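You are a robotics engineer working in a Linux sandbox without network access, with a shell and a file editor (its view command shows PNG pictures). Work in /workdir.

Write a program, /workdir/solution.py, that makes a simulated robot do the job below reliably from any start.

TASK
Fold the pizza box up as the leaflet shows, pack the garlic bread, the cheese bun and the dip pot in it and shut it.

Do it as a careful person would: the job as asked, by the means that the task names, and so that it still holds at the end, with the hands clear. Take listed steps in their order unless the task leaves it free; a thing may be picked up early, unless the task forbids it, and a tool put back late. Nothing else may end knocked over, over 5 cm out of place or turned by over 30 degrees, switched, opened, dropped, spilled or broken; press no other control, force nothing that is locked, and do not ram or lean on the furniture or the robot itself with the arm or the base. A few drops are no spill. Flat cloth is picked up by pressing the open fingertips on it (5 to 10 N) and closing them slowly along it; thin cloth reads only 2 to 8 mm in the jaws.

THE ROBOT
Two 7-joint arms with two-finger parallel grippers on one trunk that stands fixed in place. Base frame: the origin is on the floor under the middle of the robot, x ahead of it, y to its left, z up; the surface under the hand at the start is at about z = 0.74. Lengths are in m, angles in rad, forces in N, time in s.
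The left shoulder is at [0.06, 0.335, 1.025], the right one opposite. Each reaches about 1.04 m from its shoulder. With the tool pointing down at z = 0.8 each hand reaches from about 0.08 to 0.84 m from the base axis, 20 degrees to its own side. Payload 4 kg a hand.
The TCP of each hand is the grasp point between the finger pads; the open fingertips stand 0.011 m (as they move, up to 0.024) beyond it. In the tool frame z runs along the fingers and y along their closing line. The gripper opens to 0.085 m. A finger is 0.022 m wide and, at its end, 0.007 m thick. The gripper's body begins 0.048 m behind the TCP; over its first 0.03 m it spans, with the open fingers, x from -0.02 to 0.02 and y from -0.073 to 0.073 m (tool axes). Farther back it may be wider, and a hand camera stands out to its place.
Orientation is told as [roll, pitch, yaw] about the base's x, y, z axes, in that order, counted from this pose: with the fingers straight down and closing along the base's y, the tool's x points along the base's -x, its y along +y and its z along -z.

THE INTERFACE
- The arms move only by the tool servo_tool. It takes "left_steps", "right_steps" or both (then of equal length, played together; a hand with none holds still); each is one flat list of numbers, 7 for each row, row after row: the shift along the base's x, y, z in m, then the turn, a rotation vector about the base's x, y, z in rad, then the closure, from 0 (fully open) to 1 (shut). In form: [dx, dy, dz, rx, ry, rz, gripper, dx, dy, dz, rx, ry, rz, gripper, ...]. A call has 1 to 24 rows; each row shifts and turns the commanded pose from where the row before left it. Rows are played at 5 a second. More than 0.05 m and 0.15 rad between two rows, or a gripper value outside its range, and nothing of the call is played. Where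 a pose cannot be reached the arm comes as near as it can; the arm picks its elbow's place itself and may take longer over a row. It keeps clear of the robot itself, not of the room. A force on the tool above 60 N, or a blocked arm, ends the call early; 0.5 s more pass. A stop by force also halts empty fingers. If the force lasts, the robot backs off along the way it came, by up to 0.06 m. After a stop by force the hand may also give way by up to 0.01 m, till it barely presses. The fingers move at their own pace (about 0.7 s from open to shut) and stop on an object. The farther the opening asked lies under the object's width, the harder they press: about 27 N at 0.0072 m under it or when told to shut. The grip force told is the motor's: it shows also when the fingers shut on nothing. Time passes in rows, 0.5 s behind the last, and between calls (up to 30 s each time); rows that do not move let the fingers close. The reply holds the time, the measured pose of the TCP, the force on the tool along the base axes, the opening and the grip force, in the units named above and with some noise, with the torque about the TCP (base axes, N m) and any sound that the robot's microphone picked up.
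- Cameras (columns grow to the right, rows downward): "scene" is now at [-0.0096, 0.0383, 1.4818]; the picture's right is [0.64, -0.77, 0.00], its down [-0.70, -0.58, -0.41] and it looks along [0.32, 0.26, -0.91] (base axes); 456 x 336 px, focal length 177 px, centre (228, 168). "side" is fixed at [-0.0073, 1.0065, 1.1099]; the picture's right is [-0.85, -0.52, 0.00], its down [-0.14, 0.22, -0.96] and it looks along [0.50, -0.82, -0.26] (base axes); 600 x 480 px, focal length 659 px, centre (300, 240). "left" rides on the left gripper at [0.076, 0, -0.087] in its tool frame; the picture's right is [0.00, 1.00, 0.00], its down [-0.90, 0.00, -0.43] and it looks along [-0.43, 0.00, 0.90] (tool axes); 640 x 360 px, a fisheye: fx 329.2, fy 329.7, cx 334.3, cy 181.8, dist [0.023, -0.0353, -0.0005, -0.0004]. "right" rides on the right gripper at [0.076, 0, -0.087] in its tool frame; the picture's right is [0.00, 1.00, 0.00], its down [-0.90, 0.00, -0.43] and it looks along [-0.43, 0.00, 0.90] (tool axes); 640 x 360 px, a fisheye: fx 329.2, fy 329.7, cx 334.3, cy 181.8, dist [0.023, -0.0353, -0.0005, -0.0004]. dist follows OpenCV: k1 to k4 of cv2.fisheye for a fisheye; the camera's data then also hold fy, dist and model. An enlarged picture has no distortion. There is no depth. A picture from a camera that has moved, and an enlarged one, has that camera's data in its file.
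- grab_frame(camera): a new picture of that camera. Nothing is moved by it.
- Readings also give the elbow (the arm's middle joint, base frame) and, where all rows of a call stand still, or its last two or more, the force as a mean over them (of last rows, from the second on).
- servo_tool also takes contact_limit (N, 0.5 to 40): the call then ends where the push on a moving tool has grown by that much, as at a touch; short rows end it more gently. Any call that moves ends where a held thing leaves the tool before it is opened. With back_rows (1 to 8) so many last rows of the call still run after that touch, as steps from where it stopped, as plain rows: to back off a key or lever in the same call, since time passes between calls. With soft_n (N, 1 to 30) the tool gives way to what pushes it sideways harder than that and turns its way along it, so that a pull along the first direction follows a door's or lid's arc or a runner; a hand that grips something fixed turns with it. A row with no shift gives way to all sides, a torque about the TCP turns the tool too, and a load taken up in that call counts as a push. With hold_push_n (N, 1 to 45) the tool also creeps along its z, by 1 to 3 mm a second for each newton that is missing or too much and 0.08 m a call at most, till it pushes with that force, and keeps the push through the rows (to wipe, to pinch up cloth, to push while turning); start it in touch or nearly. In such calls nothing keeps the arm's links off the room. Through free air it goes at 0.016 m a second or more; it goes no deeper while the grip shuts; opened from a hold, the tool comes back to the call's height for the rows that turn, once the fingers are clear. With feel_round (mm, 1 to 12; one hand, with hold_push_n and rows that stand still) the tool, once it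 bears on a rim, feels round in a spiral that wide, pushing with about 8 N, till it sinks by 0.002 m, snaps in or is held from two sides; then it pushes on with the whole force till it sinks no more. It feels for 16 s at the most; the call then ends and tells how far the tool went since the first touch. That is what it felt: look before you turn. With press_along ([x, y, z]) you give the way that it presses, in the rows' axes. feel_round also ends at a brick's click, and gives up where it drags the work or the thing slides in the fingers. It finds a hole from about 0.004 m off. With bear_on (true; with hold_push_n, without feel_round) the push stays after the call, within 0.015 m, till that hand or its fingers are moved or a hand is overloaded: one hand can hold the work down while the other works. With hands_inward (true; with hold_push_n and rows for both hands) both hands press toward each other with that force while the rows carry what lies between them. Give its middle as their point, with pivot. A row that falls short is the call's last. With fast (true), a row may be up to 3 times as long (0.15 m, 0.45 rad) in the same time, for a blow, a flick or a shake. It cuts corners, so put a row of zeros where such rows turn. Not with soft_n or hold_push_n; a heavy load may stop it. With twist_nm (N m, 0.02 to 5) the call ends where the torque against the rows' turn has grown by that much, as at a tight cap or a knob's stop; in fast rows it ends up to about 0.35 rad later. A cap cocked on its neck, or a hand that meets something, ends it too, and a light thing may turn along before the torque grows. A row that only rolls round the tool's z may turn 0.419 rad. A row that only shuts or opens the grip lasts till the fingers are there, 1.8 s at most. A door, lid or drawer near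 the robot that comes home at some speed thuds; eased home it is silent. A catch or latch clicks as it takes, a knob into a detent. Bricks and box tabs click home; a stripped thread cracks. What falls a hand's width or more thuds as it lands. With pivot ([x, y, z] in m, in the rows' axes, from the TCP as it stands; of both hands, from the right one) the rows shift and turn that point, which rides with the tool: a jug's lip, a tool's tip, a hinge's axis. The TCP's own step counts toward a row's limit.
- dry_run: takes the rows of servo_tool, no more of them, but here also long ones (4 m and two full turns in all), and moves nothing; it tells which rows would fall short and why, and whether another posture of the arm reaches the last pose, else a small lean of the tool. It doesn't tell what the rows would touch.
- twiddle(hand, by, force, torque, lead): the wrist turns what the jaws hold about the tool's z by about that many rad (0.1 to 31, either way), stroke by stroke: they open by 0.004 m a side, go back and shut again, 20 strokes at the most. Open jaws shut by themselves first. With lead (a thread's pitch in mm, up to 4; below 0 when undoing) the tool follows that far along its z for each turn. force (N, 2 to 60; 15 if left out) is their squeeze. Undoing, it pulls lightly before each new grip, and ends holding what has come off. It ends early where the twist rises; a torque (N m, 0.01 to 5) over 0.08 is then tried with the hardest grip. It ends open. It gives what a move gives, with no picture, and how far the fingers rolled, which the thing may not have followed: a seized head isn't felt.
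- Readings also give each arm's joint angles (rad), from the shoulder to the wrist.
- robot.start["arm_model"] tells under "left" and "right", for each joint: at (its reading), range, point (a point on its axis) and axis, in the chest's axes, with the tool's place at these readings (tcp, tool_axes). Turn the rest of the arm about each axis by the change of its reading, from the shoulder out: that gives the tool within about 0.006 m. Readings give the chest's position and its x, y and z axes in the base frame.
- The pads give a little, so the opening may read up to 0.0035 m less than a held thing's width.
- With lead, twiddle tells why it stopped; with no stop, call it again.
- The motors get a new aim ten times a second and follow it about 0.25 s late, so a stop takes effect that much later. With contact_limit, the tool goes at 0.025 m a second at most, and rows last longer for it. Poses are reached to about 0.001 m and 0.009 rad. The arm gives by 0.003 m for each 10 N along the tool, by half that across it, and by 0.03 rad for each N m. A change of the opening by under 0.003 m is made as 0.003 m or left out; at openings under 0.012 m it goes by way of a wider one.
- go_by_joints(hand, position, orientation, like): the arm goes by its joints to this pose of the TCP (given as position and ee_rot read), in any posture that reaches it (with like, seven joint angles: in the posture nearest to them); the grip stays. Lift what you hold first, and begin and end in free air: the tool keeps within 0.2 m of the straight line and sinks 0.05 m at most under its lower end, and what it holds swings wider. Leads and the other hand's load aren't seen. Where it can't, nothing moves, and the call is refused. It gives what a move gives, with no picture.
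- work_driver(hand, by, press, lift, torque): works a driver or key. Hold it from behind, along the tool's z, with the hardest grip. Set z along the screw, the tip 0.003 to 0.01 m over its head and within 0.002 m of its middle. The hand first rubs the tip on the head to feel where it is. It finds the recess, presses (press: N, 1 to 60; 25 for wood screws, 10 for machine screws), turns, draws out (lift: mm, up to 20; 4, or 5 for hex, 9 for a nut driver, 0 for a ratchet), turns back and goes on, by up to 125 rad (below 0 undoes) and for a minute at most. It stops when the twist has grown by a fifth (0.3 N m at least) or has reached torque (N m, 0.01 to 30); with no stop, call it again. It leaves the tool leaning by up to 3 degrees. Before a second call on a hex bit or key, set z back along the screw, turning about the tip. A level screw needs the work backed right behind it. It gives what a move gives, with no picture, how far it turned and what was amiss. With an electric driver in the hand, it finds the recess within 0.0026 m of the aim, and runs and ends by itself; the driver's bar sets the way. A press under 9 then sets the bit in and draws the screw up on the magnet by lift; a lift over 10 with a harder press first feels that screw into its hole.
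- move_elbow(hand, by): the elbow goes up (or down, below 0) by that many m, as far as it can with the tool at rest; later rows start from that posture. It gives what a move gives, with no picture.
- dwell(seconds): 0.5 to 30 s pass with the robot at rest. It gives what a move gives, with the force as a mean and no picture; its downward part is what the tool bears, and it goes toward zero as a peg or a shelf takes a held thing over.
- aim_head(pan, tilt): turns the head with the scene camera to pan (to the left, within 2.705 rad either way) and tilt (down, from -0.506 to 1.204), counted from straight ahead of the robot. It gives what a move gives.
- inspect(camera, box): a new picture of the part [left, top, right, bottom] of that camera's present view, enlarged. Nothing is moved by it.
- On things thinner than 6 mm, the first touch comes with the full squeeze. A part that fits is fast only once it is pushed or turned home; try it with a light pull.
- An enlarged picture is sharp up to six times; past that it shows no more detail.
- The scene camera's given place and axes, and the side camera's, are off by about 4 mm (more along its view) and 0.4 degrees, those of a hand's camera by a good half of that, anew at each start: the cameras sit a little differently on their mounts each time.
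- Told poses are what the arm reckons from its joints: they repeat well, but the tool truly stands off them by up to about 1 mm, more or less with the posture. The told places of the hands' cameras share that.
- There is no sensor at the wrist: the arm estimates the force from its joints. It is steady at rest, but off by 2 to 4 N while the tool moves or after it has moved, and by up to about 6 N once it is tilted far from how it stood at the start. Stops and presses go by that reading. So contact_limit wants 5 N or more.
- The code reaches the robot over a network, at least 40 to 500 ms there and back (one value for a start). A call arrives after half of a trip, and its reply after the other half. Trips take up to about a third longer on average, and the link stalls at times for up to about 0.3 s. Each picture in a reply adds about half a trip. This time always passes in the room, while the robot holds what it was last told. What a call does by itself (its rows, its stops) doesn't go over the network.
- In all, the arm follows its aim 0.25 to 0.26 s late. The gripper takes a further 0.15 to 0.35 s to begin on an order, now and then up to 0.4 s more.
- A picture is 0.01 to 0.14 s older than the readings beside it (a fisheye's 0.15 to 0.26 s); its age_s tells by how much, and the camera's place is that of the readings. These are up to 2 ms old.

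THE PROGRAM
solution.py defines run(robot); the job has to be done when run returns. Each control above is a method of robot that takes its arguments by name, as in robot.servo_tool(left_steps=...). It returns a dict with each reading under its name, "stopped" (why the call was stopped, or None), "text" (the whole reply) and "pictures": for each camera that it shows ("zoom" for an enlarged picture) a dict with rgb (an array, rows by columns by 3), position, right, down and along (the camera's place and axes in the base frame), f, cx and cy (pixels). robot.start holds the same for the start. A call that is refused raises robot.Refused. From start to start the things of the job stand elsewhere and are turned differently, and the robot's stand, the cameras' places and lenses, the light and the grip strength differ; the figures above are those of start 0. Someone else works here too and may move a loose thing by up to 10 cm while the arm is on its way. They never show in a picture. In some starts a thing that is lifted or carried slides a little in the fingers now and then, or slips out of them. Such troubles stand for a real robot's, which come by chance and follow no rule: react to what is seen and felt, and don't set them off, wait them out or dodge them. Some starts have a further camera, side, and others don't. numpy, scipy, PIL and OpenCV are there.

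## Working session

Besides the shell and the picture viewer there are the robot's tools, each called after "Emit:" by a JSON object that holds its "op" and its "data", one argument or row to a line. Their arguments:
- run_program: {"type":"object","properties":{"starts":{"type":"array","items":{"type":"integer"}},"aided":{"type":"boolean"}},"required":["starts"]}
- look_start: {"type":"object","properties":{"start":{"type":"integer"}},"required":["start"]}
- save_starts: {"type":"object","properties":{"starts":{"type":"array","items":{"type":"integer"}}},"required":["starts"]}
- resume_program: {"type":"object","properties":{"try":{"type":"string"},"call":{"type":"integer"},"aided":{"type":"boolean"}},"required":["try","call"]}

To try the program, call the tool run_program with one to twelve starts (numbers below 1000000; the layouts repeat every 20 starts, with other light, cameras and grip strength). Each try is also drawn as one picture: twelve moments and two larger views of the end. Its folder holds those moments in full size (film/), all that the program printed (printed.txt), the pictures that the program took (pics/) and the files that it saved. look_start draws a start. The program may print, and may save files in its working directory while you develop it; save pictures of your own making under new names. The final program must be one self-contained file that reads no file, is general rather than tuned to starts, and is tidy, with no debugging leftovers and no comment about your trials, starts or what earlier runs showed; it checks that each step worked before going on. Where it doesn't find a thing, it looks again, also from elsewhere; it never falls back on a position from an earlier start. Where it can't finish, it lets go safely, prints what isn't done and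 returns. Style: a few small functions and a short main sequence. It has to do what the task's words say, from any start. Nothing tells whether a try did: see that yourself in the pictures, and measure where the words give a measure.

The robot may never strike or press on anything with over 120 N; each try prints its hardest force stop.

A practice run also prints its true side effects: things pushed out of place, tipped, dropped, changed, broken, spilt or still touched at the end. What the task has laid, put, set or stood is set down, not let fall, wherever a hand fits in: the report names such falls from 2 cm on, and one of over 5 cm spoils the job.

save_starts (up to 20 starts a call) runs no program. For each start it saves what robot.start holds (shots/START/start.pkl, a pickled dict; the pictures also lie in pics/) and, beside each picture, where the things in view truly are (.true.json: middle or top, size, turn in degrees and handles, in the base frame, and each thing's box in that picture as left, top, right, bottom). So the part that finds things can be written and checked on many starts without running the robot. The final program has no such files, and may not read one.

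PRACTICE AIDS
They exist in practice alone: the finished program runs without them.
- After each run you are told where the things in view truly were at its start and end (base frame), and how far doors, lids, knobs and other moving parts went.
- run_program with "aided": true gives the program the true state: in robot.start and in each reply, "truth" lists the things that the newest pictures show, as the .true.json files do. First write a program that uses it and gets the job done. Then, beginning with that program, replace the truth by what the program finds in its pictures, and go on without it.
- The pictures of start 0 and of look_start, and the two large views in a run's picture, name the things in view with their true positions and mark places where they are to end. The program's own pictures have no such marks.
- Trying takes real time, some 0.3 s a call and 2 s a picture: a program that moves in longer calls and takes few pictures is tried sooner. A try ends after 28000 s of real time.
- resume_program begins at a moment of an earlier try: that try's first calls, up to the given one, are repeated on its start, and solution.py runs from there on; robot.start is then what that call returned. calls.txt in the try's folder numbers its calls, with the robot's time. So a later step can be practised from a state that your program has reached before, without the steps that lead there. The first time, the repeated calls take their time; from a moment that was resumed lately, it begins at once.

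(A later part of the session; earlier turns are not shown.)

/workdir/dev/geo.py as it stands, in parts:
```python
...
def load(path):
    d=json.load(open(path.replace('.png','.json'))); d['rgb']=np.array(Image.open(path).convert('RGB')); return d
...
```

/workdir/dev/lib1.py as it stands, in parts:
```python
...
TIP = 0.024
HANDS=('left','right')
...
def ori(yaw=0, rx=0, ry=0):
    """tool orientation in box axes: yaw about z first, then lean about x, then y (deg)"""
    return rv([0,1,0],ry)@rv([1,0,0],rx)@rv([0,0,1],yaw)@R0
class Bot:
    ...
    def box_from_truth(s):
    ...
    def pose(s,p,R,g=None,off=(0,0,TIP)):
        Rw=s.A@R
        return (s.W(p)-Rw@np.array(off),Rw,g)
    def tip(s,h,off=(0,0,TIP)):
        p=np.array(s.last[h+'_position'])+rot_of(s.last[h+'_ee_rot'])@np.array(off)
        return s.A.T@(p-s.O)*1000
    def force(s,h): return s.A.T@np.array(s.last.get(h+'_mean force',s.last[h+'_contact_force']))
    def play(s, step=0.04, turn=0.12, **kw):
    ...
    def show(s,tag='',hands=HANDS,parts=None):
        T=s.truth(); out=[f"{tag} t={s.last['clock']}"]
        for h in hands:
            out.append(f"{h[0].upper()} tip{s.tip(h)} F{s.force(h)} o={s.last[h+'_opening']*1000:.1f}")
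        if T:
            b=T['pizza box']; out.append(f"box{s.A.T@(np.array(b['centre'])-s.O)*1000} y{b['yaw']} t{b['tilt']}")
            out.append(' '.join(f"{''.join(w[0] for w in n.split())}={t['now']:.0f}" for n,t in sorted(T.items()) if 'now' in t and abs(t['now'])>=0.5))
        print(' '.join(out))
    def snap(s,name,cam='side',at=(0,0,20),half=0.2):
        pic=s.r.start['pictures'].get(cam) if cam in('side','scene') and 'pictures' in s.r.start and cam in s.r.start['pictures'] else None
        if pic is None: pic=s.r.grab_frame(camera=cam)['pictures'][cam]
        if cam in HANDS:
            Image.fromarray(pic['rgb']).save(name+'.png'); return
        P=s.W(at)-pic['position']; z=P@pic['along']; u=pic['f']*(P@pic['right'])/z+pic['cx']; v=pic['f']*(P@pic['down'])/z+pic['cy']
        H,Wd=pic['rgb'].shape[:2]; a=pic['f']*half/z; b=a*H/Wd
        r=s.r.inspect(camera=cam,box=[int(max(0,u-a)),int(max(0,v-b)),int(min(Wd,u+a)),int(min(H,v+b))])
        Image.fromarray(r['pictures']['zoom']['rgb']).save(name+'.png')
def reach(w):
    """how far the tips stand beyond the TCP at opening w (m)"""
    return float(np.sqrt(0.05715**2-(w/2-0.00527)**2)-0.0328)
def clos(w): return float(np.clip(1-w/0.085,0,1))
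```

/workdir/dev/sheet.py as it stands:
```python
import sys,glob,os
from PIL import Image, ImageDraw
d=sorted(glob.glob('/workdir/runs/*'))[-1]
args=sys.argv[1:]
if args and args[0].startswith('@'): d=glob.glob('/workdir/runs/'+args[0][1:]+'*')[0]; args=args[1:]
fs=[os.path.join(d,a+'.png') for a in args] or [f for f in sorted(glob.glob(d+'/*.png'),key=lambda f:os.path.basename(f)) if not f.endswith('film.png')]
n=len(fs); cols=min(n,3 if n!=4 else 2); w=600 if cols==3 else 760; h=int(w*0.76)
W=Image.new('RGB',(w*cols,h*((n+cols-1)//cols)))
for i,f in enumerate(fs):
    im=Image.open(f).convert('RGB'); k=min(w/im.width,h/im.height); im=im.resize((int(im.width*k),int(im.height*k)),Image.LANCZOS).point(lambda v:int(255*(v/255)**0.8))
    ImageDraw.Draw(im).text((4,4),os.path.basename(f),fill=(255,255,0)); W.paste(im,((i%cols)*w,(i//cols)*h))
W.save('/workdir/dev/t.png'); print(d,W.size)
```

Emit:
{"op": "run_program", "data": {
  "starts": [12],
  "aided": true
}}

```text
start 12: the program ran to its end; ended at 27 s after 22 calls; force stops 0; side effects: bread box is still touched; picture: runs/011_start12/film.png
truly, at the start (base frame, m): pizza box middle [0.462, 0.018, 0.741], turned -4.0 degrees; garlic bread middle [0.308, 0.176, 0.751], turned -97.0 degrees; pizza box inside top [0.462, 0.02, 0.743], turned -4.0 degrees; cheese bun middle [0.381, -0.257, 0.753], turned 124.0 degrees; dip pot middle [0.282, -0.022, 0.753], turned 155.0 degrees; pizza box back wall middle [0.471, 0.129, 0.741], turned to -0.0 degrees (shut 90.0, open 0.0); pizza box lid middle [0.478, 0.234, 0.741], turned to 0.0 degrees (shut 90.0, open 0.0); pizza box right back ear middle [0.576, 0.12, 0.741], turned to 0.0 degrees (shut 90.0, open 0.0); pizza box right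 lid wing middle [0.574, 0.23, 0.741], turned to 0.0 degrees (shut 90.0, open 0.0); pizza box left lid wing middle [0.383, 0.244, 0.741], turned to 0.0 degrees (shut 90.0, open 0.0); pizza box left back ear middle [0.365, 0.136, 0.741], turned to 0.0 degrees (shut 90.0, open 0.0); pizza box lid flap middle [0.486, 0.334, 0.741], turned to 0.0 degrees (shut 90.0, open 0.0); pizza box right side middle [0.568, 0.01, 0.741], turned to 0.0 degrees (shut 90.0, open 0.0); pizza box inner wall middle [0.45, -0.147, 0.741], turned to 0.0 degrees (shut 90.0, open 0.0); pizza box wall top middle [0.452, -0.12, 0.741], turned to -0.0 degrees (shut 90.0, open 0.0); pizza box left side middle [0.357, 0.026, 0.741], turned to 0.0 degrees (shut 90.0, open 0.0)
truly, at the end (base frame, m): pizza box middle [0.463, 0.017, 0.741], turned -4.0 degrees; garlic bread middle [0.308, 0.176, 0.751], turned -97.0 degrees; pizza box inside top [0.463, 0.019, 0.743], turned -4.0 degrees; cheese bun middle [0.381, -0.257, 0.753], turned 124.0 degrees; dip pot middle [0.282, -0.022, 0.753], turned 155.0 degrees; pizza box left side middle [0.358, 0.024, 0.744], turned to 6.0 degrees (shut 90.0, open 0.0); pizza box right back ear middle [0.576, 0.12, 0.742], turned to 0.0 degrees (shut 90.0, open 0.0); pizza box right side middle [0.569, 0.01, 0.742], turned to 0.0 degrees (shut 90.0, open 0.0); pizza box back wall middle [0.471, 0.128, 0.741], turned to 0.0 degrees (shut 90.0, open 0.0); pizza box left back ear middle [0.366, 0.134, 0.744], turned to 0.0 degrees (shut 90.0, open 0.0); pizza box left front ear middle [0.35, -0.088, 0.744], turned to 0.0 degrees (shut 90.0, open 0.0); pizza box front wall middle [0.456, -0.093, 0.742], turned to -0.0 degrees (shut 90.0, open 0.0); pizza box right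 lid wing middle [0.574, 0.229, 0.742], turned to 0.0 degrees (shut 90.0, open 0.0); pizza box lid middle [0.478, 0.233, 0.742], turned to -0.0 degrees (shut 90.0, open 0.0); pizza box right front ear middle [0.561, -0.102, 0.742], turned to -0.0 degrees (shut 90.0, open 0.0); pizza box wall top middle [0.454, -0.121, 0.742], turned to -0.0 degrees (shut 90.0, open 0.0)
truly, parts that move: pizza box back wall turns from 90 (shut) to 0 (open) degrees: -0 at the start, -0 to -0 on the way, 0 at the end; pizza box lid turns from 90 (shut) to 0 (open) degrees: 0 at the start, 0 to 0 on the way, -0 at the end; pizza box right back ear turns from 90 (shut) to 0 (open) degrees: 0 at the start, 0 to 0 on the way, 0 at the end; pizza box right lid wing turns from 90 (shut) to 0 (open) degrees: 0 at the start, 0 to 0 on the way, 0 at the end; pizza box left lid wing turns from 90 (shut) to 0 (open) degrees: 0 at the start, 0 to 0 on the way, 0 at the end; pizza box left back ear turns from 90 (shut) to 0 (open) degrees: 0 at the start, 0 to 0 on the way, 0 at the end; pizza box lid flap turns from 90 (shut) to 0 (open) degrees: 0 at the start, 0 to 0 on the way, 0 at the end; pizza box right side turns from 90 (shut) to 0 (open) degrees: 0 at the start, 0 to 0 on the way, 0 at the end
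16 things
(array([0.5, 0. , 0.7]), np.float64(-4.302710660766243))
hold [-134.6    4.8    1.3] [-1.6  1.4  2. ] 0.0605 ang -0.0 [-0.4  0.   1. ] [60.1 49.1  2.9] [-6.6  5.9 27.1]
tab [-134.2    4.9    0.5] [-1.8  1.7  3.8] 0.0605 ang -0.0 [0.6 0.1 1. ] [60.2 49.   2.9] [-6.3  5.8 27.2]
x-129 [-129.2    5.1    0.3] [-3.7  0.7  4.1] 0.0605 ang -0.0 [0.6 0.1 1. ] [60.3 48.9  2.9] [-6.   5.7 27.2]
x-124 [-128.1    5.     0.2] [-9.6  1.1  3.7] 0.0612 ang -0.0 [0.6 0.1 1. ] [60.5 48.9  2.9] [ 0.5  3.9 25.1]
x-119 [-127.2    5.     0. ] [-15.2  -1.7   5.2] 0.062 ang -0.0 [0.6 0.1 1. ] [60.5 48.8  3. ] [ 6.   2.6 23. ]
4 [-127.     4.6    2.3] [-13.5  -0.7   0. ] 0.0616 ang 2.7 [0.6 0.1 1. ] [60.8 48.8  3. ] [ 6.1  2.3 23. ]
8 [-126.5    4.6    5.3] [-13.3  -0.4  -0.4] 0.0616 ang 6.4 [ 1.7 -0.8  1. ] [61.  48.8  3. ] [ 6.3  2.3 22.8]
12 [-125.7    4.1    8.8] [-12.2  -0.1  -0.6] 0.0616 ang 10.3 [ 1.7 -0.8  1. ] [61.1 48.7  3. ] [ 6.7  2.2 22.7]
16 [-124.9    3.8   11. ] [-12.5  -2.   -1.6] 0.0616 ang 13.5 [ 1.7 -0.8  1. ] [61.4 48.8  3.2] [ 6.9  2.1 22.5]
20 [-123.7    4.    14.4] [-11.9  -2.3  -1.6] 0.0616 ang 17.6 [ 1.7 -0.8  1. ] [61.5 48.9  3.2] [ 7.1  2.1 22.5]
25 [-122.1    3.9   18.6] [-9.8 -1.5 -1. ] 0.0612 ang 22.7 [ 1.7 -0.8  1. ] [61.6 48.9  3.2] [ 7.3  2.2 22.6]
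30 [-114.5    4.8   23.6] [ 0.1  0.4 -0.1] 0.0605 ang 6.0 [ 1.7 -0.8  1. ] [61.6 48.9  3.2] [ 7.   2.  22.7]
r45 [-119.6    5.2   24.1] [ 1.1 -0.9  0.3] 0.0605 ang 6.0 [ 1.7 -0.8  1. ] [61.4 48.8  3.2] [ 6.6  2.2 22.9]
r50 [-123.8    5.5   24.2] [ 1.6 -0.5  0.4] 0.0605 ang 6.0 [ 1.7 -0.8  1. ] [61.2 48.8  3.2] [ 6.9  2.1 22.7]
r56 [-128.8    4.9   24.2] [ 0.9 -0.9  0.7] 0.0605 ang 6.0 [ 1.7 -0.8  1. ] [61.  48.7  3.2] [ 6.6  2.2 22.9]
dwell [-129.     4.9   24.4] [ 0.9 -0.7  0.8] 0.0605 ang 6.0 [ 0.7 -0.9  1. ] [60.5 48.7  3.1] [ 6.1  2.1 23. ]
```

```bash
cd /workdir && python3 dev/sheet.py
```

```text
/workdir/runs/011_start12 (1800, 456)
```

View /workdir/dev/t.png

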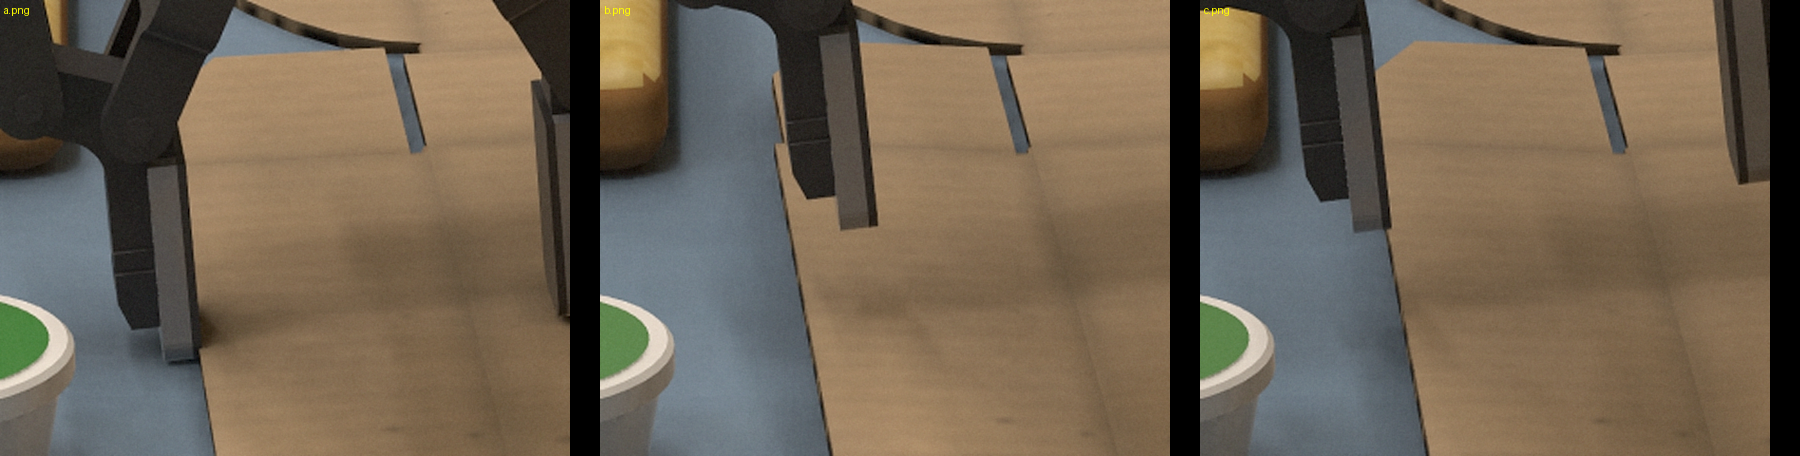

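```bash
cd /workdir && cat > dev/rec.py <<'E'
import pickle, glob, sys, os, io
class Rec:
    """dev only: records replies; on a resumed try replays the first n of an earlier try"""
    def __init__(s, robot, src=None, n=0):
        s.robot=robot; s.Refused=robot.Refused; s.log=[]; s.old=[]; s.n=n; s.out=sys.stdout
        if src:
            d=pickle.load(open(glob.glob(f'/workdir/runs/{src}*/log.pkl')[0],'rb')); s.start=d[0]; s.old=d[1][:n]
            sys.stdout=io.StringIO()
        else: s.start=robot.start
    @property
    def live(s): return len(s.log)>=s.n
    def __getattr__(s,name):
        def call(**kw):
            i=len(s.log)
            if i<s.n:
                nm,k,r=s.old[i]
                if nm!=name: sys.stdout=s.out; raise RuntimeError(f'replay mismatch at call {i+1}: {nm} vs {name}')
                for key in k:
                    if key.endswith('_steps') and (key not in kw or len(k[key])!=len(kw[key]) or max(abs(a-b) for a,b in zip(k[key],kw[key]))>2e-4):
                        sys.stdout=s.out; raise RuntimeError(f'replay rows differ at call {i+1}')
            else:
                try: r=getattr(s.robot,name)(**kw)
                except s.Refused as e: r=e.args[0] if e.args else 'refused'
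            s.log.append((name,kw,r))
            if len(s.log)==s.n: sys.stdout=s.out
            if isinstance(r,str): raise s.Refused(r)
            return r
        return call
    def save(s):
        sys.stdout=s.out
        pickle.dump((s.start,s.log),open('log.pkl','wb'))
def run(robot):
    r=Rec(robot,*RESUME)
    try: main(r)
    finally: r.save()
E
cat > dev/mk.sh <<'E'
#!/bin/bash
# mk.sh exp.py [try n]
cd /workdir
( cat dev/lib1.py; cat dev/$1; if [ -n "$2" ]; then echo "RESUME=('$2',$3)"; else echo "RESUME=()"; fi; cat dev/rec.py ) > solution.py
E
chmod +x dev/mk.sh
python3 - <<'E'
s=open('/workdir/dev/lib1.py').read()
s=s.replace("""out=[f"{tag} t={s.last['clock']}"]""","""out=[f"#{len(s.r.log)} {tag}"]""")
s=s.replace("""out.append(f"{h[0].upper()} tip{s.tip(h)} F{s.force(h)} o={s.last[h+'_opening']*1000:.1f}")""","""out.append(f"{h[0].upper()}{s.tip(h,s.off[h])} F{s.force(h)} o{s.last[h+'_opening']*1000:.0f}")""")
s=s.replace("s.n=0\n","s.n=0; s.off={h:(0,0,TIP) for h in HANDS}\n")
s=s.replace("            Image.fromarray(pic['rgb']).save(name+'.png'); return","            if s.r.live: Image.fromarray(pic['rgb']).save(name+'.png')\n            return")
s=s.replace("        Image.fromarray(r['pictures']['zoom']['rgb']).save(name+'.png')","        if s.r.live: Image.fromarray(r['pictures']['zoom']['rgb']).save(name+'.png')")
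open('/workdir/dev/lib1.py','w').write(s)
E
cat > dev/e1.py <<'E'
def main(robot):
    b=Bot(robot); print(b.box_from_truth())
    RL=ori(0,-20); w=0.06; off=(0,w/2,reach(w)); b.off['right']=off
    P=lambda x,z,l=0,y=-5: b.pose([x,y,z],ori(90,0,l-4),clos(w),off)
    L=lambda x,z: b.pose([x,65,z],RL,1)
    sh=lambda tag: b.show(tag,['right'])
    b.play(left=L(60,100),right=P(-135,100))
    b.play(left=L(60,10),right=P(-135,10))
    b.play(left=L(60,-10),right=P(-135,-1),step=0.004); sh('hold')
    b.play(right=[P(-129,-1),P(-119,-1)],left=[L(60,-10),L(52,-10)],step=0.005); sh('push')
    arc=lambda a,r,l=0,h=48: P(-81.4-r*np.cos(np.radians(a)),0+h*np.sin(np.radians(a)),l)
    b.play(right=[arc(a,38,a*0.4) for a in (4,8,12,16,20,24,28)]); sh(28)
    b.play(right=[arc(28,50,10)],left=L(60,-10),step=0.003); sh('off')
    b.play(right=[P(-137,20),P(-137,0.5,-10)]); sh('down')
    b.play(right=[P(-126,0.5,-10),P(-122,6,-10),P(-114,14,-10),P(-106,20,-10)],step=0.005); sh('second')
    b.snap('a','side',(-100,0,20),0.07)
    for x,z in ((-100,24),(-82,36),(-68,36),(-58,30)):
        b.play(right=[P(x,z,-10 if x<-90 else 0)],step=0.006); sh(x)
        b.snap(f'b{x}','side',(-100,0,20),0.07)
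        b.play(right=[P(x-28,z-4,-10 if x<-90 else 0)],step=0.006); sh('rel')
    b.last=robot.dwell(seconds=10); sh('dwell')
E
dev/mk.sh e1.py
```

```text
(no output)
```

Emit:
{"op": "run_program", "data": {
  "starts": [12],
  "aided": true
}}

```text
start 12: the program ran to its end; ended at 45 s after 23 calls; force stops 0; side effects: bread box is still touched; picture: runs/012_start12/film.png
truly, at the start (base frame, m): pizza box middle [0.462, 0.018, 0.741], turned -4.0 degrees; garlic bread middle [0.308, 0.176, 0.751], turned -97.0 degrees; pizza box inside top [0.462, 0.02, 0.743], turned -4.0 degrees; cheese bun middle [0.381, -0.257, 0.753], turned 124.0 degrees; dip pot middle [0.282, -0.022, 0.753], turned 155.0 degrees; pizza box back wall middle [0.471, 0.129, 0.741], turned to -0.0 degrees (shut 90.0, open 0.0); pizza box lid middle [0.478, 0.234, 0.741], turned to 0.0 degrees (shut 90.0, open 0.0); pizza box right back ear middle [0.576, 0.12, 0.741], turned to 0.0 degrees (shut 90.0, open 0.0); pizza box right lid wing middle [0.574, 0.23, 0.741], turned to 0.0 degrees (shut 90.0, open 0.0); pizza box left lid wing middle [0.383, 0.244, 0.741], turned to 0.0 degrees (shut 90.0, open 0.0); pizza box left back ear middle [0.365, 0.136, 0.741], turned to 0.0 degrees (shut 90.0, open 0.0); pizza box lid flap middle [0.486, 0.334, 0.741], turned to 0.0 degrees (shut 90.0, open 0.0); pizza box right side middle [0.568, 0.01, 0.741], turned to 0.0 degrees (shut 90.0, open 0.0); pizza box inner wall middle [0.45, -0.147, 0.741], turned to 0.0 degrees (shut 90.0, open 0.0); pizza box wall top middle [0.452, -0.12, 0.741], turned to -0.0 degrees (shut 90.0, open 0.0); pizza box left side middle [0.357, 0.026, 0.741], turned to 0.0 degrees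 (shut 90.0, open 0.0)
truly, at the end (base frame, m): pizza box middle [0.471, 0.014, 0.741], turned -3.0 degrees; garlic bread middle [0.308, 0.176, 0.751], turned -97.0 degrees; pizza box inside top [0.471, 0.016, 0.743], turned -3.0 degrees; cheese bun middle [0.381, -0.257, 0.753], turned 124.0 degrees; dip pot middle [0.282, -0.022, 0.753], turned 155.0 degrees; pizza box left side middle [0.366, 0.019, 0.746], turned to 10.5 degrees (shut 90.0, open 0.0); pizza box right back ear middle [0.581, 0.12, 0.742], turned to 0.0 degrees (shut 90.0, open 0.0); pizza box back wall middle [0.476, 0.125, 0.742], turned to 0.0 degrees (shut 90.0, open 0.0); pizza box right side middle [0.577, 0.01, 0.742], turned to 0.0 degrees (shut 90.0, open 0.0); pizza box left back ear middle [0.371, 0.129, 0.746], turned to 0.0 degrees (shut 90.0, open 0.0); pizza box left front ear middle [0.361, -0.093, 0.746], turned to 0.0 degrees (shut 90.0, open 0.0); pizza box front wall middle [0.466, -0.096, 0.742], turned to -0.0 degrees (shut 90.0, open 0.0); pizza box right lid wing middle [0.576, 0.229, 0.742], turned to 0.0 degrees (shut 90.0, open 0.0); pizza box lid middle [0.481, 0.23, 0.742], turned to -0.0 degrees (shut 90.0, open 0.0); pizza box wall top middle [0.465, -0.124, 0.742], turned to -0.0 degrees (shut 90.0, open 0.0); pizza box inner wall middle [0.464, -0.151, 0.742], turned to -0.0 degrees (shut 90.0, open 0.0)
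truly, parts that move: pizza box back wall turns from 90 (shut) to 0 (open) degrees: -0 at the start, -0 to -0 on the way, 0 at the end; pizza box lid turns from 90 (shut) to 0 (open) degrees: 0 at the start, 0 to 0 on the way, -0 at the end; pizza box right back ear turns from 90 (shut) to 0 (open) degrees: 0 at the start, 0 to 0 on the way, 0 at the end; pizza box right lid wing turns from 90 (shut) to 0 (open) degrees: 0 at the start, 0 to 0 on the way, 0 at the end; pizza box left lid wing turns from 90 (shut) to 0 (open) degrees: 0 at the start, 0 to 0 on the way, 0 at the end; pizza box left back ear turns from 90 (shut) to 0 (open) degrees: 0 at the start, 0 to 0 on the way, 0 at the end; pizza box lid flap turns from 90 (shut) to 0 (open) degrees: 0 at the start, 0 to 0 on the way, 0 at the end; pizza box right side turns from 90 (shut) to 0 (open) degrees: 0 at the start, 0 to 0 on the way, 0 at the end
16 things
(array([0.5, 0. , 0.7]), np.float64(-4.302710660766243))
#4 hold R[-135.    -5.6    0.7] F[ 0.5 -0.8  5.6] o60 box[0.6 0.1 1. ] y-4.0 t0 
#5 push R[-126.7   -6.     0.1] F[-13.2  -0.8   6.4] o62 box[ 0.7 -0.9  1. ] y-4.0 t0 
#6 28 R[-115.    -5.9   22.8] F[-2.3  0.7  1. ] o60 box[ 2.8 -1.8  1. ] y-3.0 t0 ls=2
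#7 off R[-125.7   -5.6   23.2] F[-1.7  0.1  1. ] o60 box[ 1.8 -1.8  1. ] y-3.0 t0 ls=2
#8 down R[-136.8   -4.9    1.3] F[ 1.  -0.8  1.6] o60 box[ 2.8 -1.8  1. ] y-3.0 t0 ls=2
#9 second R[-114.1   -7.3   18.8] F[-12.8  -4.5   0. ] o62 box[ 9.8 -2.2  1. ] y-3.0 t0 ls=23
#11 -100 R[-109.4   -7.3   24.5] F[-15.7  -5.4   3.8] o62 box[10.8 -2.1  1. ] y-3.0 t0 ls=30
#13 rel R[-127.9   -5.7   21.2] F[-0.3 -1.7  1.2] o60 box[10.8 -2.1  1. ] y-3.0 t0 ls=10
#14 -82 R[-82.1  -5.2  37. ] F[ 0.3 -0.2  1.3] o60 box[10.8 -2.1  1. ] y-3.0 t0 ls=10
#16 rel R[-110.4   -5.5   33.1] F[1.4 0.8 0.7] o60 box[ 9.8 -2.2  1. ] y-3.0 t0 ls=10
#17 -68 R[-67.8  -5.7  37. ] F[ 0.6 -1.   0.4] o60 box[ 9.8 -2.2  1. ] y-3.0 t0 ls=10
#19 rel R[-96.4  -5.6  33.1] F[ 0.7 -0.5 -0.3] o60 box[ 9.8 -2.2  1. ] y-3.0 t0 ls=10
#20 -58 R[-58.5  -6.1  31.1] F[-0.4  0.1  0.9] o60 box[ 9.8 -2.2  1. ] y-3.0 t0 ls=10
#22 rel R[-86.8  -6.4  26.4] F[-0.5 -0.3  0.7] o60 box[ 9.8 -2.2  1. ] y-3.0 t0 ls=10
#23 dwell R[-86.6  -6.2  26.5] F[-0.6 -0.3  0.8] o60 box[ 8.9 -3.3  1. ] y-3.0 t0 ls=10
```

```bash
cd /workdir && python3 dev/sheet.py
```

```text
/workdir/runs/012_start12 (1800, 912)
```

View /workdir/dev/t.png

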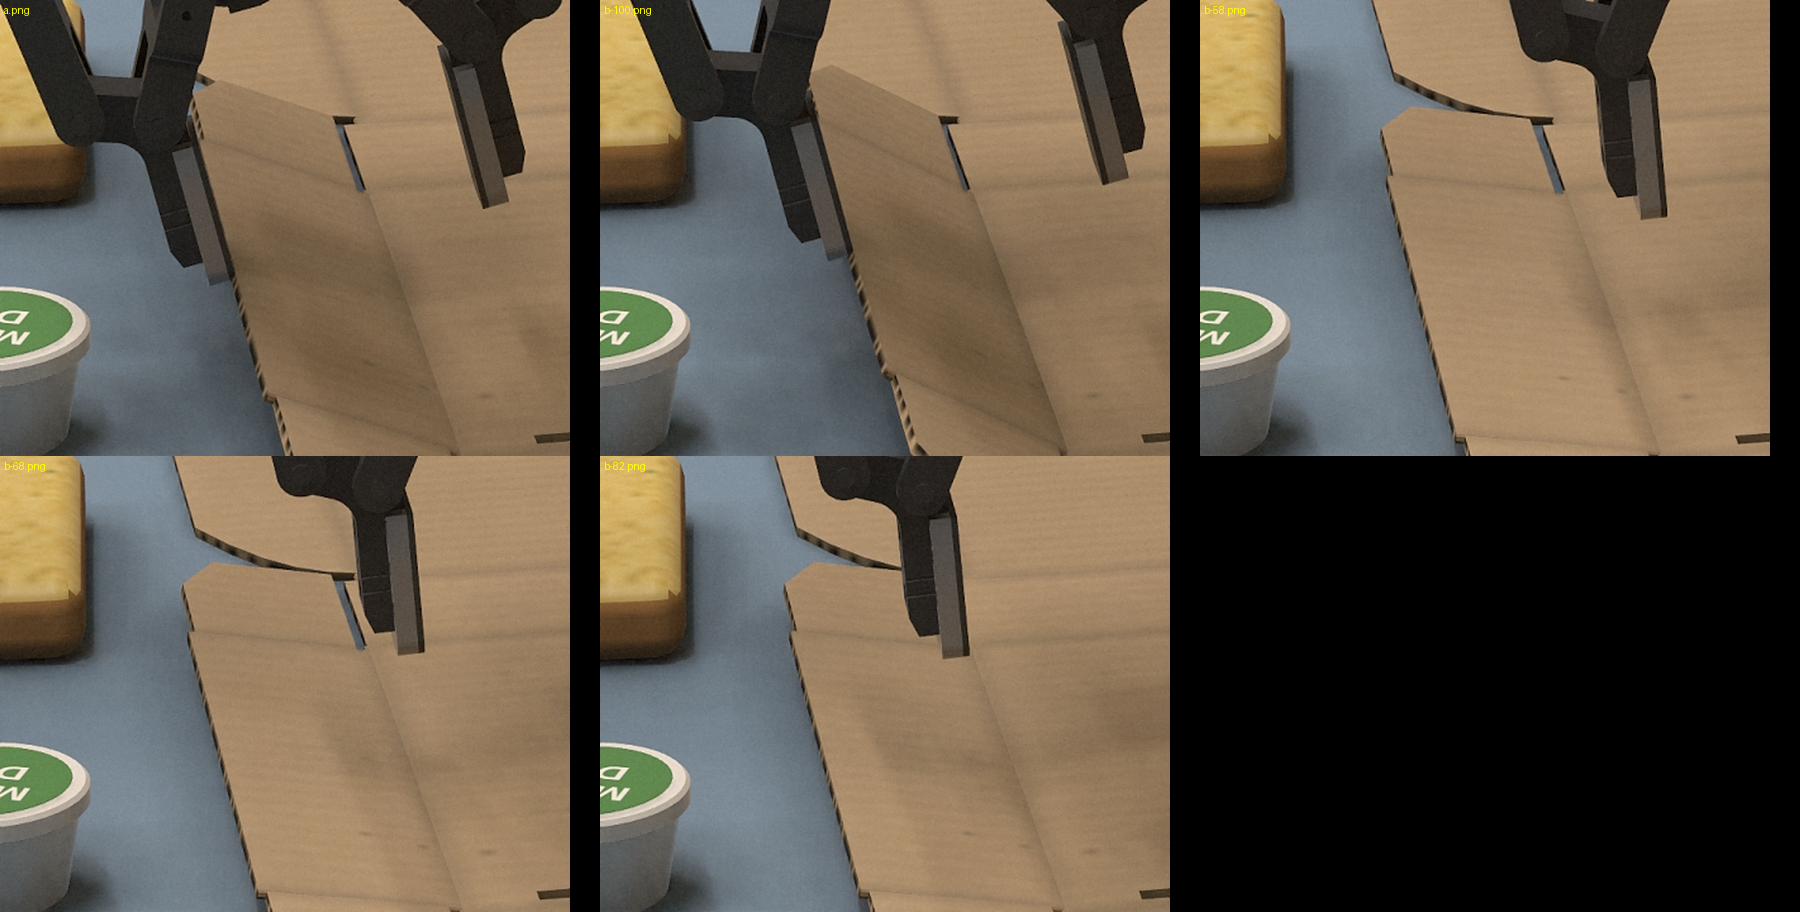

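```bash
cd /workdir && cat > dev/e1.py <<'E'
def main(robot):
    b=Bot(robot); print(b.box_from_truth())
    def P(x,z,l,w,y=10):  # x,z of the inner finger's inner tip corner
        b.off['right']=(0,w/2,reach(w))
        return b.pose([x,y,z],ori(90,0,l),clos(w),(0,-w/2,reach(w)))
    sh=lambda tag: (b.show(tag,['right']),print('     A',b.tip('right',(0,-b.last['right_opening']/2,reach(b.last['right_opening']))),b.last['right_moment'],b.last['right_grasp_force'],b.last['right_opening']))
    b.play(right=P(-73,60,-2.3,0.062))
    b.play(right=P(-73,10,-2.3,0.062))
    b.play(right=P(-73,-6,-2.3,0.062),step=0.004); sh('press')
    b.play(right=[P(-76,-6,-2.3,0.056),P(-78.5,-6,-2.3,0.051)]); sh('close')
    b.snap('a','side',(-100,0,20),0.07)
    for l in (3,10,20,30,38):
        w=0.051 if l<15 else 0.048
        b.play(right=P(-78.5-(0 if l<15 else 1.5),-6+5*np.sin(np.radians(l)),l,w),turn=0.04); sh(l)
    b.snap('b','side',(-100,0,20),0.07)
    b.play(right=P(-80,5,38,0.06)); sh('open')
    b.snap('c','side',(-100,0,20),0.07)
E
dev/mk.sh e1.py
```

```text
(no output)
```

Emit:
{"op": "run_program", "data": {
  "starts": [12],
  "aided": true
}}

```text
start 12: the program ran to its end; ended at 19 s after 14 calls; force stops 0; side effects: bread box is still touched; picture: runs/013_start12/film.png
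truly, at the start (base frame, m): pizza box middle [0.462, 0.018, 0.741], turned -4.0 degrees; garlic bread middle [0.308, 0.176, 0.751], turned -97.0 degrees; pizza box inside top [0.462, 0.02, 0.743], turned -4.0 degrees; cheese bun middle [0.381, -0.257, 0.753], turned 124.0 degrees; dip pot middle [0.282, -0.022, 0.753], turned 155.0 degrees; pizza box back wall middle [0.471, 0.129, 0.741], turned to -0.0 degrees (shut 90.0, open 0.0); pizza box lid middle [0.478, 0.234, 0.741], turned to 0.0 degrees (shut 90.0, open 0.0); pizza box right back ear middle [0.576, 0.12, 0.741], turned to 0.0 degrees (shut 90.0, open 0.0); pizza box right lid wing middle [0.574, 0.23, 0.741], turned to 0.0 degrees (shut 90.0, open 0.0); pizza box left lid wing middle [0.383, 0.244, 0.741], turned to 0.0 degrees (shut 90.0, open 0.0); pizza box left back ear middle [0.365, 0.136, 0.741], turned to 0.0 degrees (shut 90.0, open 0.0); pizza box lid flap middle [0.486, 0.334, 0.741], turned to 0.0 degrees (shut 90.0, open 0.0); pizza box right side middle [0.568, 0.01, 0.741], turned to 0.0 degrees (shut 90.0, open 0.0); pizza box inner wall middle [0.45, -0.147, 0.741], turned to 0.0 degrees (shut 90.0, open 0.0); pizza box wall top middle [0.452, -0.12, 0.741], turned to -0.0 degrees (shut 90.0, open 0.0); pizza box left side middle [0.357, 0.026, 0.741], turned to 0.0 degrees (shut 90.0, open 0.0)
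truly, at the end (base frame, m): pizza box middle [0.449, 0.016, 0.741], turned -5.0 degrees; garlic bread middle [0.308, 0.176, 0.751], turned -97.0 degrees; pizza box inside top [0.449, 0.018, 0.743], turned -5.0 degrees; cheese bun middle [0.381, -0.257, 0.753], turned 124.0 degrees; dip pot middle [0.282, -0.022, 0.753], turned 155.0 degrees; pizza box left side middle [0.344, 0.025, 0.742], turned to 0.0 degrees (shut 90.0, open 0.0); pizza box left back ear middle [0.353, 0.135, 0.742], turned to 0.0 degrees (shut 90.0, open 0.0); pizza box left front ear middle [0.334, -0.087, 0.742], turned to 0.0 degrees (shut 90.0, open 0.0); pizza box back wall middle [0.458, 0.126, 0.741], turned to -0.0 degrees (shut 90.0, open 0.0); pizza box front wall middle [0.439, -0.094, 0.742], turned to 0.0 degrees (shut 90.0, open 0.0); pizza box wall top middle [0.437, -0.122, 0.742], turned to 0.0 degrees (shut 90.0, open 0.0); pizza box right side middle [0.554, 0.007, 0.742], turned to 0.0 degrees (shut 90.0, open 0.0); pizza box inner wall middle [0.435, -0.149, 0.742], turned to 0.0 degrees (shut 90.0, open 0.0); pizza box left lid wing middle [0.373, 0.243, 0.742], turned to 0.0 degrees (shut 90.0, open 0.0); pizza box right back ear middle [0.563, 0.117, 0.742], turned to 0.0 degrees (shut 90.0, open 0.0); pizza box lid middle [0.468, 0.231, 0.741], turned to 0.0 degrees (shut 90.0, open 0.0)
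truly, parts that move: pizza box back wall turns from 90 (shut) to 0 (open) degrees: -0 at the start, -0 to -0 on the way, -0 at the end; pizza box lid turns from 90 (shut) to 0 (open) degrees: 0 at the start, 0 to 0 on the way, 0 at the end; pizza box right back ear turns from 90 (shut) to 0 (open) degrees: 0 at the start, 0 to 0 on the way, 0 at the end; pizza box right lid wing turns from 90 (shut) to 0 (open) degrees: 0 at the start, 0 to 0 on the way, 0 at the end; pizza box left lid wing turns from 90 (shut) to 0 (open) degrees: 0 at the start, 0 to 0 on the way, 0 at the end; pizza box left back ear turns from 90 (shut) to 0 (open) degrees: 0 at the start, 0 to 0 on the way, 0 at the end; pizza box lid flap turns from 90 (shut) to 0 (open) degrees: 0 at the start, 0 to 0 on the way, 0 at the end; pizza box right side turns from 90 (shut) to 0 (open) degrees: 0 at the start, 0 to 0 on the way, 0 at the end
16 things
(array([0.5, 0. , 0.7]), np.float64(-4.302710660766243))
#4 press R[-134.9   10.6   -0.2] F[-2.2 -3.5 19.9] o64 box[-0.4  0.   1. ] y-4.0 t0 
     A [-72.2  10.5   2.8] [-0.31, 0.14, 0.11] 5.9 0.0636
#5 close R[-128.6   11.6   -0.1] F[-2.  -1.6 18.3] o53 box[-0.4  1.   1. ] y-4.0 t0 
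     A [-76.7  11.6   2.8] [-0.38, -0.06, -0.05] 10.7 0.0528
#7 3 R[-129.3   11.5    4.1] F[-3.5 -1.7 17. ] o52 box[-0.4  1.   1. ] y-4.0 t0 ls=5
     A [-77.6  11.7   2.7] [-0.45, -0.69, -0.15] 9.1 0.0524
#8 10 R[-128.2   11.4   10.7] F[-4.9 -1.7 16.8] o52 box[-0.4  1.   1. ] y-4.0 t0 ls=12
     A [-77.1  11.7   2.9] [-0.35, -1.06, -0.16] 8.4 0.0524
   ! stopped in row 2 (right hand): the held thing left the tool; the commanded pose is now the measured one
#9 20 R[-124.5   11.4   11.6] F[-3.   0.8  2.7] o48 box[-5.4  0.6  1. ] y-5.0 t0 
     A [-77.8  11.5   1.7] [-0.25, -0.33, 0.0] 0.1 0.0475
#10 30 R[-119.8   10.7   22.5] F[2.7 2.2 6.5] o48 box[-9.3 -0.7  1. ] y-5.0 t0 
     A [-77.9  10.5  -1.2] [-0.14, -0.1, -0.07] 0.1 0.0484
#11 38 R[-122.9    9.6   25.3] F[2.6 1.3 5. ] o48 box[-13.2  -3.    1. ] y-5.0 t0 
     A [-82.3   8.9  -0.8] [-0.12, -0.1, -0.1] 0.3 0.0484
#13 open R[-134.3    9.4   39. ] F[0.4 2.4 1.1] o60 box[-13.2  -3.    1. ] y-5.0 t0 
     A [-83.6   8.5   6.4] [-0.31, -0.1, -0.15] 0.0 0.0605
```

```bash
cd /workdir && python3 dev/sheet.py
```

```text
/workdir/runs/013_start12 (1800, 456)
```

View /workdir/dev/t.png

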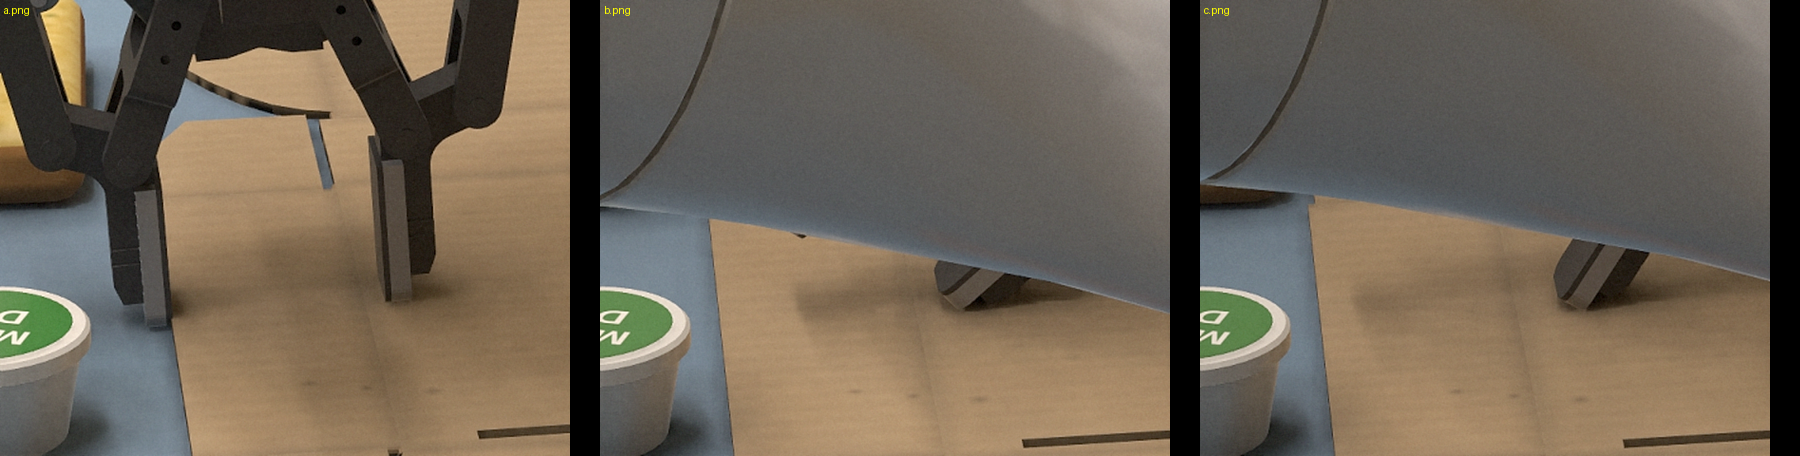

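```bash
cd /workdir && cat > dev/e1.py <<'E'
def main(robot):
    b=Bot(robot); print(b.box_from_truth())
    RL=ori(0,-20); Y=10
    def P(x,z,l=-4,w=0.06):
        b.off['right']=(0,w/2,reach(w))
        return b.pose([x,Y,z],ori(90,0,l),clos(w),(0,w/2,reach(w)))
    L=lambda x,z: b.pose([x,Y+5,z],RL,1)
    sh=lambda tag: b.show(tag)
    b.play(left=L(60,100),right=P(-135,100))
    b.play(left=L(60,10),right=P(-135,10))
    b.play(left=L(60,-13),right=P(-135,-1),step=0.004); sh('hold')
    b.play(right=[P(-129,-1),P(-116,-1)],left=[L(60,-13),L(49,-13)],step=0.005); sh('push')
    def arc(a,dr,dz=0,l=-4,w=0.06):
        t=np.radians(a); return P(-81.4-48*np.cos(t)+dr,48*np.sin(t)-dz,l,w)
    b.play(right=[arc(a,13.5,a*0.05) for a in (4,8,12,16,20,24,28,32,36)]); sh(36)
    b.play(right=[arc(26,8),arc(18,0),arc(14,-7)],left=[L(53,-13),L(57,-13),L(60,-13)],step=0.004); sh('off')
    b.play(right=[P(-135,1.5,-10)]); sh('down')
    b.play(right=[P(-128,1.5,-10)]+[arc(a,6,10,-10) for a in (20,30,40,50)]+[P(-98,28,-10,0.045)],left=[L(60,-13),L(55,-13)],step=0.006); sh('second')
    b.snap('a','side',(-80,0,20),0.08)
    for x in (-90,-80,-68,-58,-50):
        b.play(right=[P(x,32,-4,0.04)],step=0.006); sh(x)
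        if x==-58: b.snap(f'b{x}','side',(-80,0,20),0.08)
        b.play(right=[P(x-20,30,-4,0.04)],step=0.006); b.show('rel',[])
    b.last=robot.dwell(seconds=10); sh('dwell')
E
dev/mk.sh e1.py
```

```text
(no output)
```

Emit:
{"op": "run_program", "data": {
  "starts": [12],
  "aided": true
}}

```text
start 12: the program ran to its end; ended at 48 s after 22 calls; force stops 0; side effects: bread box is still touched; bread box left side is still touched; picture: runs/014_start12/film.png
truly, at the start (base frame, m): pizza box middle [0.462, 0.018, 0.741], turned -4.0 degrees; garlic bread middle [0.308, 0.176, 0.751], turned -97.0 degrees; pizza box inside top [0.462, 0.02, 0.743], turned -4.0 degrees; cheese bun middle [0.381, -0.257, 0.753], turned 124.0 degrees; dip pot middle [0.282, -0.022, 0.753], turned 155.0 degrees; pizza box back wall middle [0.471, 0.129, 0.741], turned to -0.0 degrees (shut 90.0, open 0.0); pizza box lid middle [0.478, 0.234, 0.741], turned to 0.0 degrees (shut 90.0, open 0.0); pizza box right back ear middle [0.576, 0.12, 0.741], turned to 0.0 degrees (shut 90.0, open 0.0); pizza box right lid wing middle [0.574, 0.23, 0.741], turned to 0.0 degrees (shut 90.0, open 0.0); pizza box left lid wing middle [0.383, 0.244, 0.741], turned to 0.0 degrees (shut 90.0, open 0.0); pizza box left back ear middle [0.365, 0.136, 0.741], turned to 0.0 degrees (shut 90.0, open 0.0); pizza box lid flap middle [0.486, 0.334, 0.741], turned to 0.0 degrees (shut 90.0, open 0.0); pizza box right side middle [0.568, 0.01, 0.741], turned to 0.0 degrees (shut 90.0, open 0.0); pizza box inner wall middle [0.45, -0.147, 0.741], turned to 0.0 degrees (shut 90.0, open 0.0); pizza box wall top middle [0.452, -0.12, 0.741], turned to -0.0 degrees (shut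 90.0, open 0.0); pizza box left side middle [0.357, 0.026, 0.741], turned to 0.0 degrees (shut 90.0, open 0.0)
truly, at the end (base frame, m): pizza box middle [0.464, 0.017, 0.741], turned -4.0 degrees; garlic bread middle [0.308, 0.176, 0.751], turned -97.0 degrees; pizza box inside top [0.464, 0.018, 0.743], turned -4.0 degrees; cheese bun middle [0.381, -0.257, 0.753], turned 124.0 degrees; dip pot middle [0.282, -0.022, 0.753], turned 155.0 degrees; pizza box left side middle [0.39, 0.022, 0.764], turned to 108.9 degrees (shut 90.0, open 0.0); pizza box right side middle [0.569, 0.009, 0.742], turned to 0.0 degrees (shut 90.0, open 0.0); pizza box right back ear middle [0.577, 0.119, 0.742], turned to 0.0 degrees (shut 90.0, open 0.0); pizza box left back ear middle [0.399, 0.132, 0.764], turned to 0.0 degrees (shut 90.0, open 0.0); pizza box back wall middle [0.472, 0.127, 0.741], turned to 0.0 degrees (shut 90.0, open 0.0); pizza box left front ear middle [0.382, -0.09, 0.764], turned to 0.0 degrees (shut 90.0, open 0.0); pizza box front wall middle [0.455, -0.094, 0.742], turned to 0.0 degrees (shut 90.0, open 0.0); pizza box right front ear middle [0.56, -0.103, 0.742], turned to -0.0 degrees (shut 90.0, open 0.0); pizza box wall top middle [0.453, -0.121, 0.742], turned to -0.0 degrees (shut 90.0, open 0.0); pizza box inner wall middle [0.451, -0.148, 0.742], turned to -0.0 degrees (shut 90.0, open 0.0); pizza box right lid wing middle [0.576, 0.228, 0.742], turned to 0.0 degrees (shut 90.0, open 0.0)
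truly, parts that move: pizza box back wall turns from 90 (shut) to 0 (open) degrees: -0 at the start, -0 to -0 on the way, 0 at the end; pizza box lid turns from 90 (shut) to 0 (open) degrees: 0 at the start, 0 to 0 on the way, 0 at the end; pizza box right back ear turns from 90 (shut) to 0 (open) degrees: 0 at the start, 0 to 0 on the way, 0 at the end; pizza box right lid wing turns from 90 (shut) to 0 (open) degrees: 0 at the start, 0 to 0 on the way, 0 at the end; pizza box left lid wing turns from 90 (shut) to 0 (open) degrees: 0 at the start, 0 to 0 on the way, 0 at the end; pizza box left back ear turns from 90 (shut) to 0 (open) degrees: 0 at the start, 0 to 0 on the way, 0 at the end; pizza box lid flap turns from 90 (shut) to 0 (open) degrees: 0 at the start, 0 to 0 on the way, 0 at the end; pizza box right side turns from 90 (shut) to 0 (open) degrees: 0 at the start, 0 to 0 on the way, 0 at the end
16 things
(array([0.5, 0. , 0.7]), np.float64(-4.302710660766243))
#4 hold L[60.5 14.9  2.8] F[-6.4  9.5 28.4] o0 R[-135.3   10.1    0.5] F[ 0.1 -0.4  2.9] o60 box[0.6 0.1 1. ] y-4.0 t0 
#5 push L[60.6 14.8  3. ] F[ 9.2  5.3 25.4] o0 R[-127.    10.5    0. ] F[-17.4   0.8   3.7] o62 box[0.6 0.1 1. ] y-4.0 t0 
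#6 36 L[60.8 14.8  3.1] F[11.   4.5 24.5] o0 R[-116.7   10.7   28.2] F[-18.3  -2.2   7.3] o62 box[ 0.7 -0.9  1. ] y-4.0 t0 ls=37
#7 off L[60.9 14.7  2.8] F[-5.4  8.  28.8] o0 R[-135.3   10.2   11.4] F[ 0.2 -0.6  1.1] o60 box[ 0.7 -0.9  1. ] y-4.0 t0 ls=15
#8 down L[61.  14.6  2.8] F[-5.3  8.3 28.9] o0 R[-135.2   10.6    1.7] F[-1.5  0.2  2.4] o60 box[ 0.7 -0.9  1. ] y-4.0 t0 ls=15
#9 second L[61.2 14.5  2.9] F[ 4.3  5.5 26.3] o0 R[-101.7   10.5   29.8] F[-5.6 -0.   3.3] o46 box[ 1.7 -0.8  1. ] y-4.0 t0 ls=61
#11 -90 L[61.5 14.3  2.9] F[ 4.2  5.5 26.4] o0 R[-92.5  10.5  33.4] F[-5.9 -0.5  3.1] o40 box[ 1.7 -0.8  1. ] y-4.0 t0 ls=75
#12 rel box[ 1.7 -0.8  1. ] y-4.0 t0 ls=52
#13 -80 L[61.5 14.3  2.9] F[ 4.1  5.3 26.5] o0 R[-83.2  11.   32.8] F[-5.1 -0.1  1.1] o40 box[ 1.7 -0.8  1. ] y-4.0 t0 ls=86
#14 rel box[ 1.7 -0.8  1. ] y-4.0 t0 ls=65
#15 -68 L[61.5 14.2  2.9] F[ 4.2  5.1 26.4] o0 R[-71.6  11.4  31.8] F[-4.3 -0.2  0.7] o40 box[ 1.7 -0.8  1. ] y-4.0 t0 ls=106
#16 rel box[ 1.7 -0.8  1. ] y-4.0 t0 ls=80
#17 -58 L[61.5 14.1  2.9] F[ 4.1  5.1 26.3] o0 R[-60.9  10.4  32. ] F[-5.5 -0.1  1.3] o40 box[ 1.7 -0.8  1. ] y-4.0 t0 ls=122
#19 rel box[ 1.7 -0.8  1. ] y-4.0 t0 ls=95
#20 -50 L[61.5 14.1  2.9] F[ 4.3  5.  26.2] o0 R[-52.4  10.4  31.7] F[-4.7 -1.   1. ] o40 box[ 1.7 -0.8  1. ] y-4.0 t0 ls=133
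#21 rel box[ 1.7 -0.8  1. ] y-4.0 t0 ls=109
#22 dwell L[61.5 13.8  2.9] F[ 4.3  4.7 26.2] o0 R[-70.5  10.4  30.3] F[-1.3  0.8  2.3] o40 box[ 1.7 -0.8  1. ] y-4.0 t0 ls=109
```

```bash
cd /workdir && python3 dev/sheet.py
```

```text
/workdir/runs/014_start12 (1520, 577)
```

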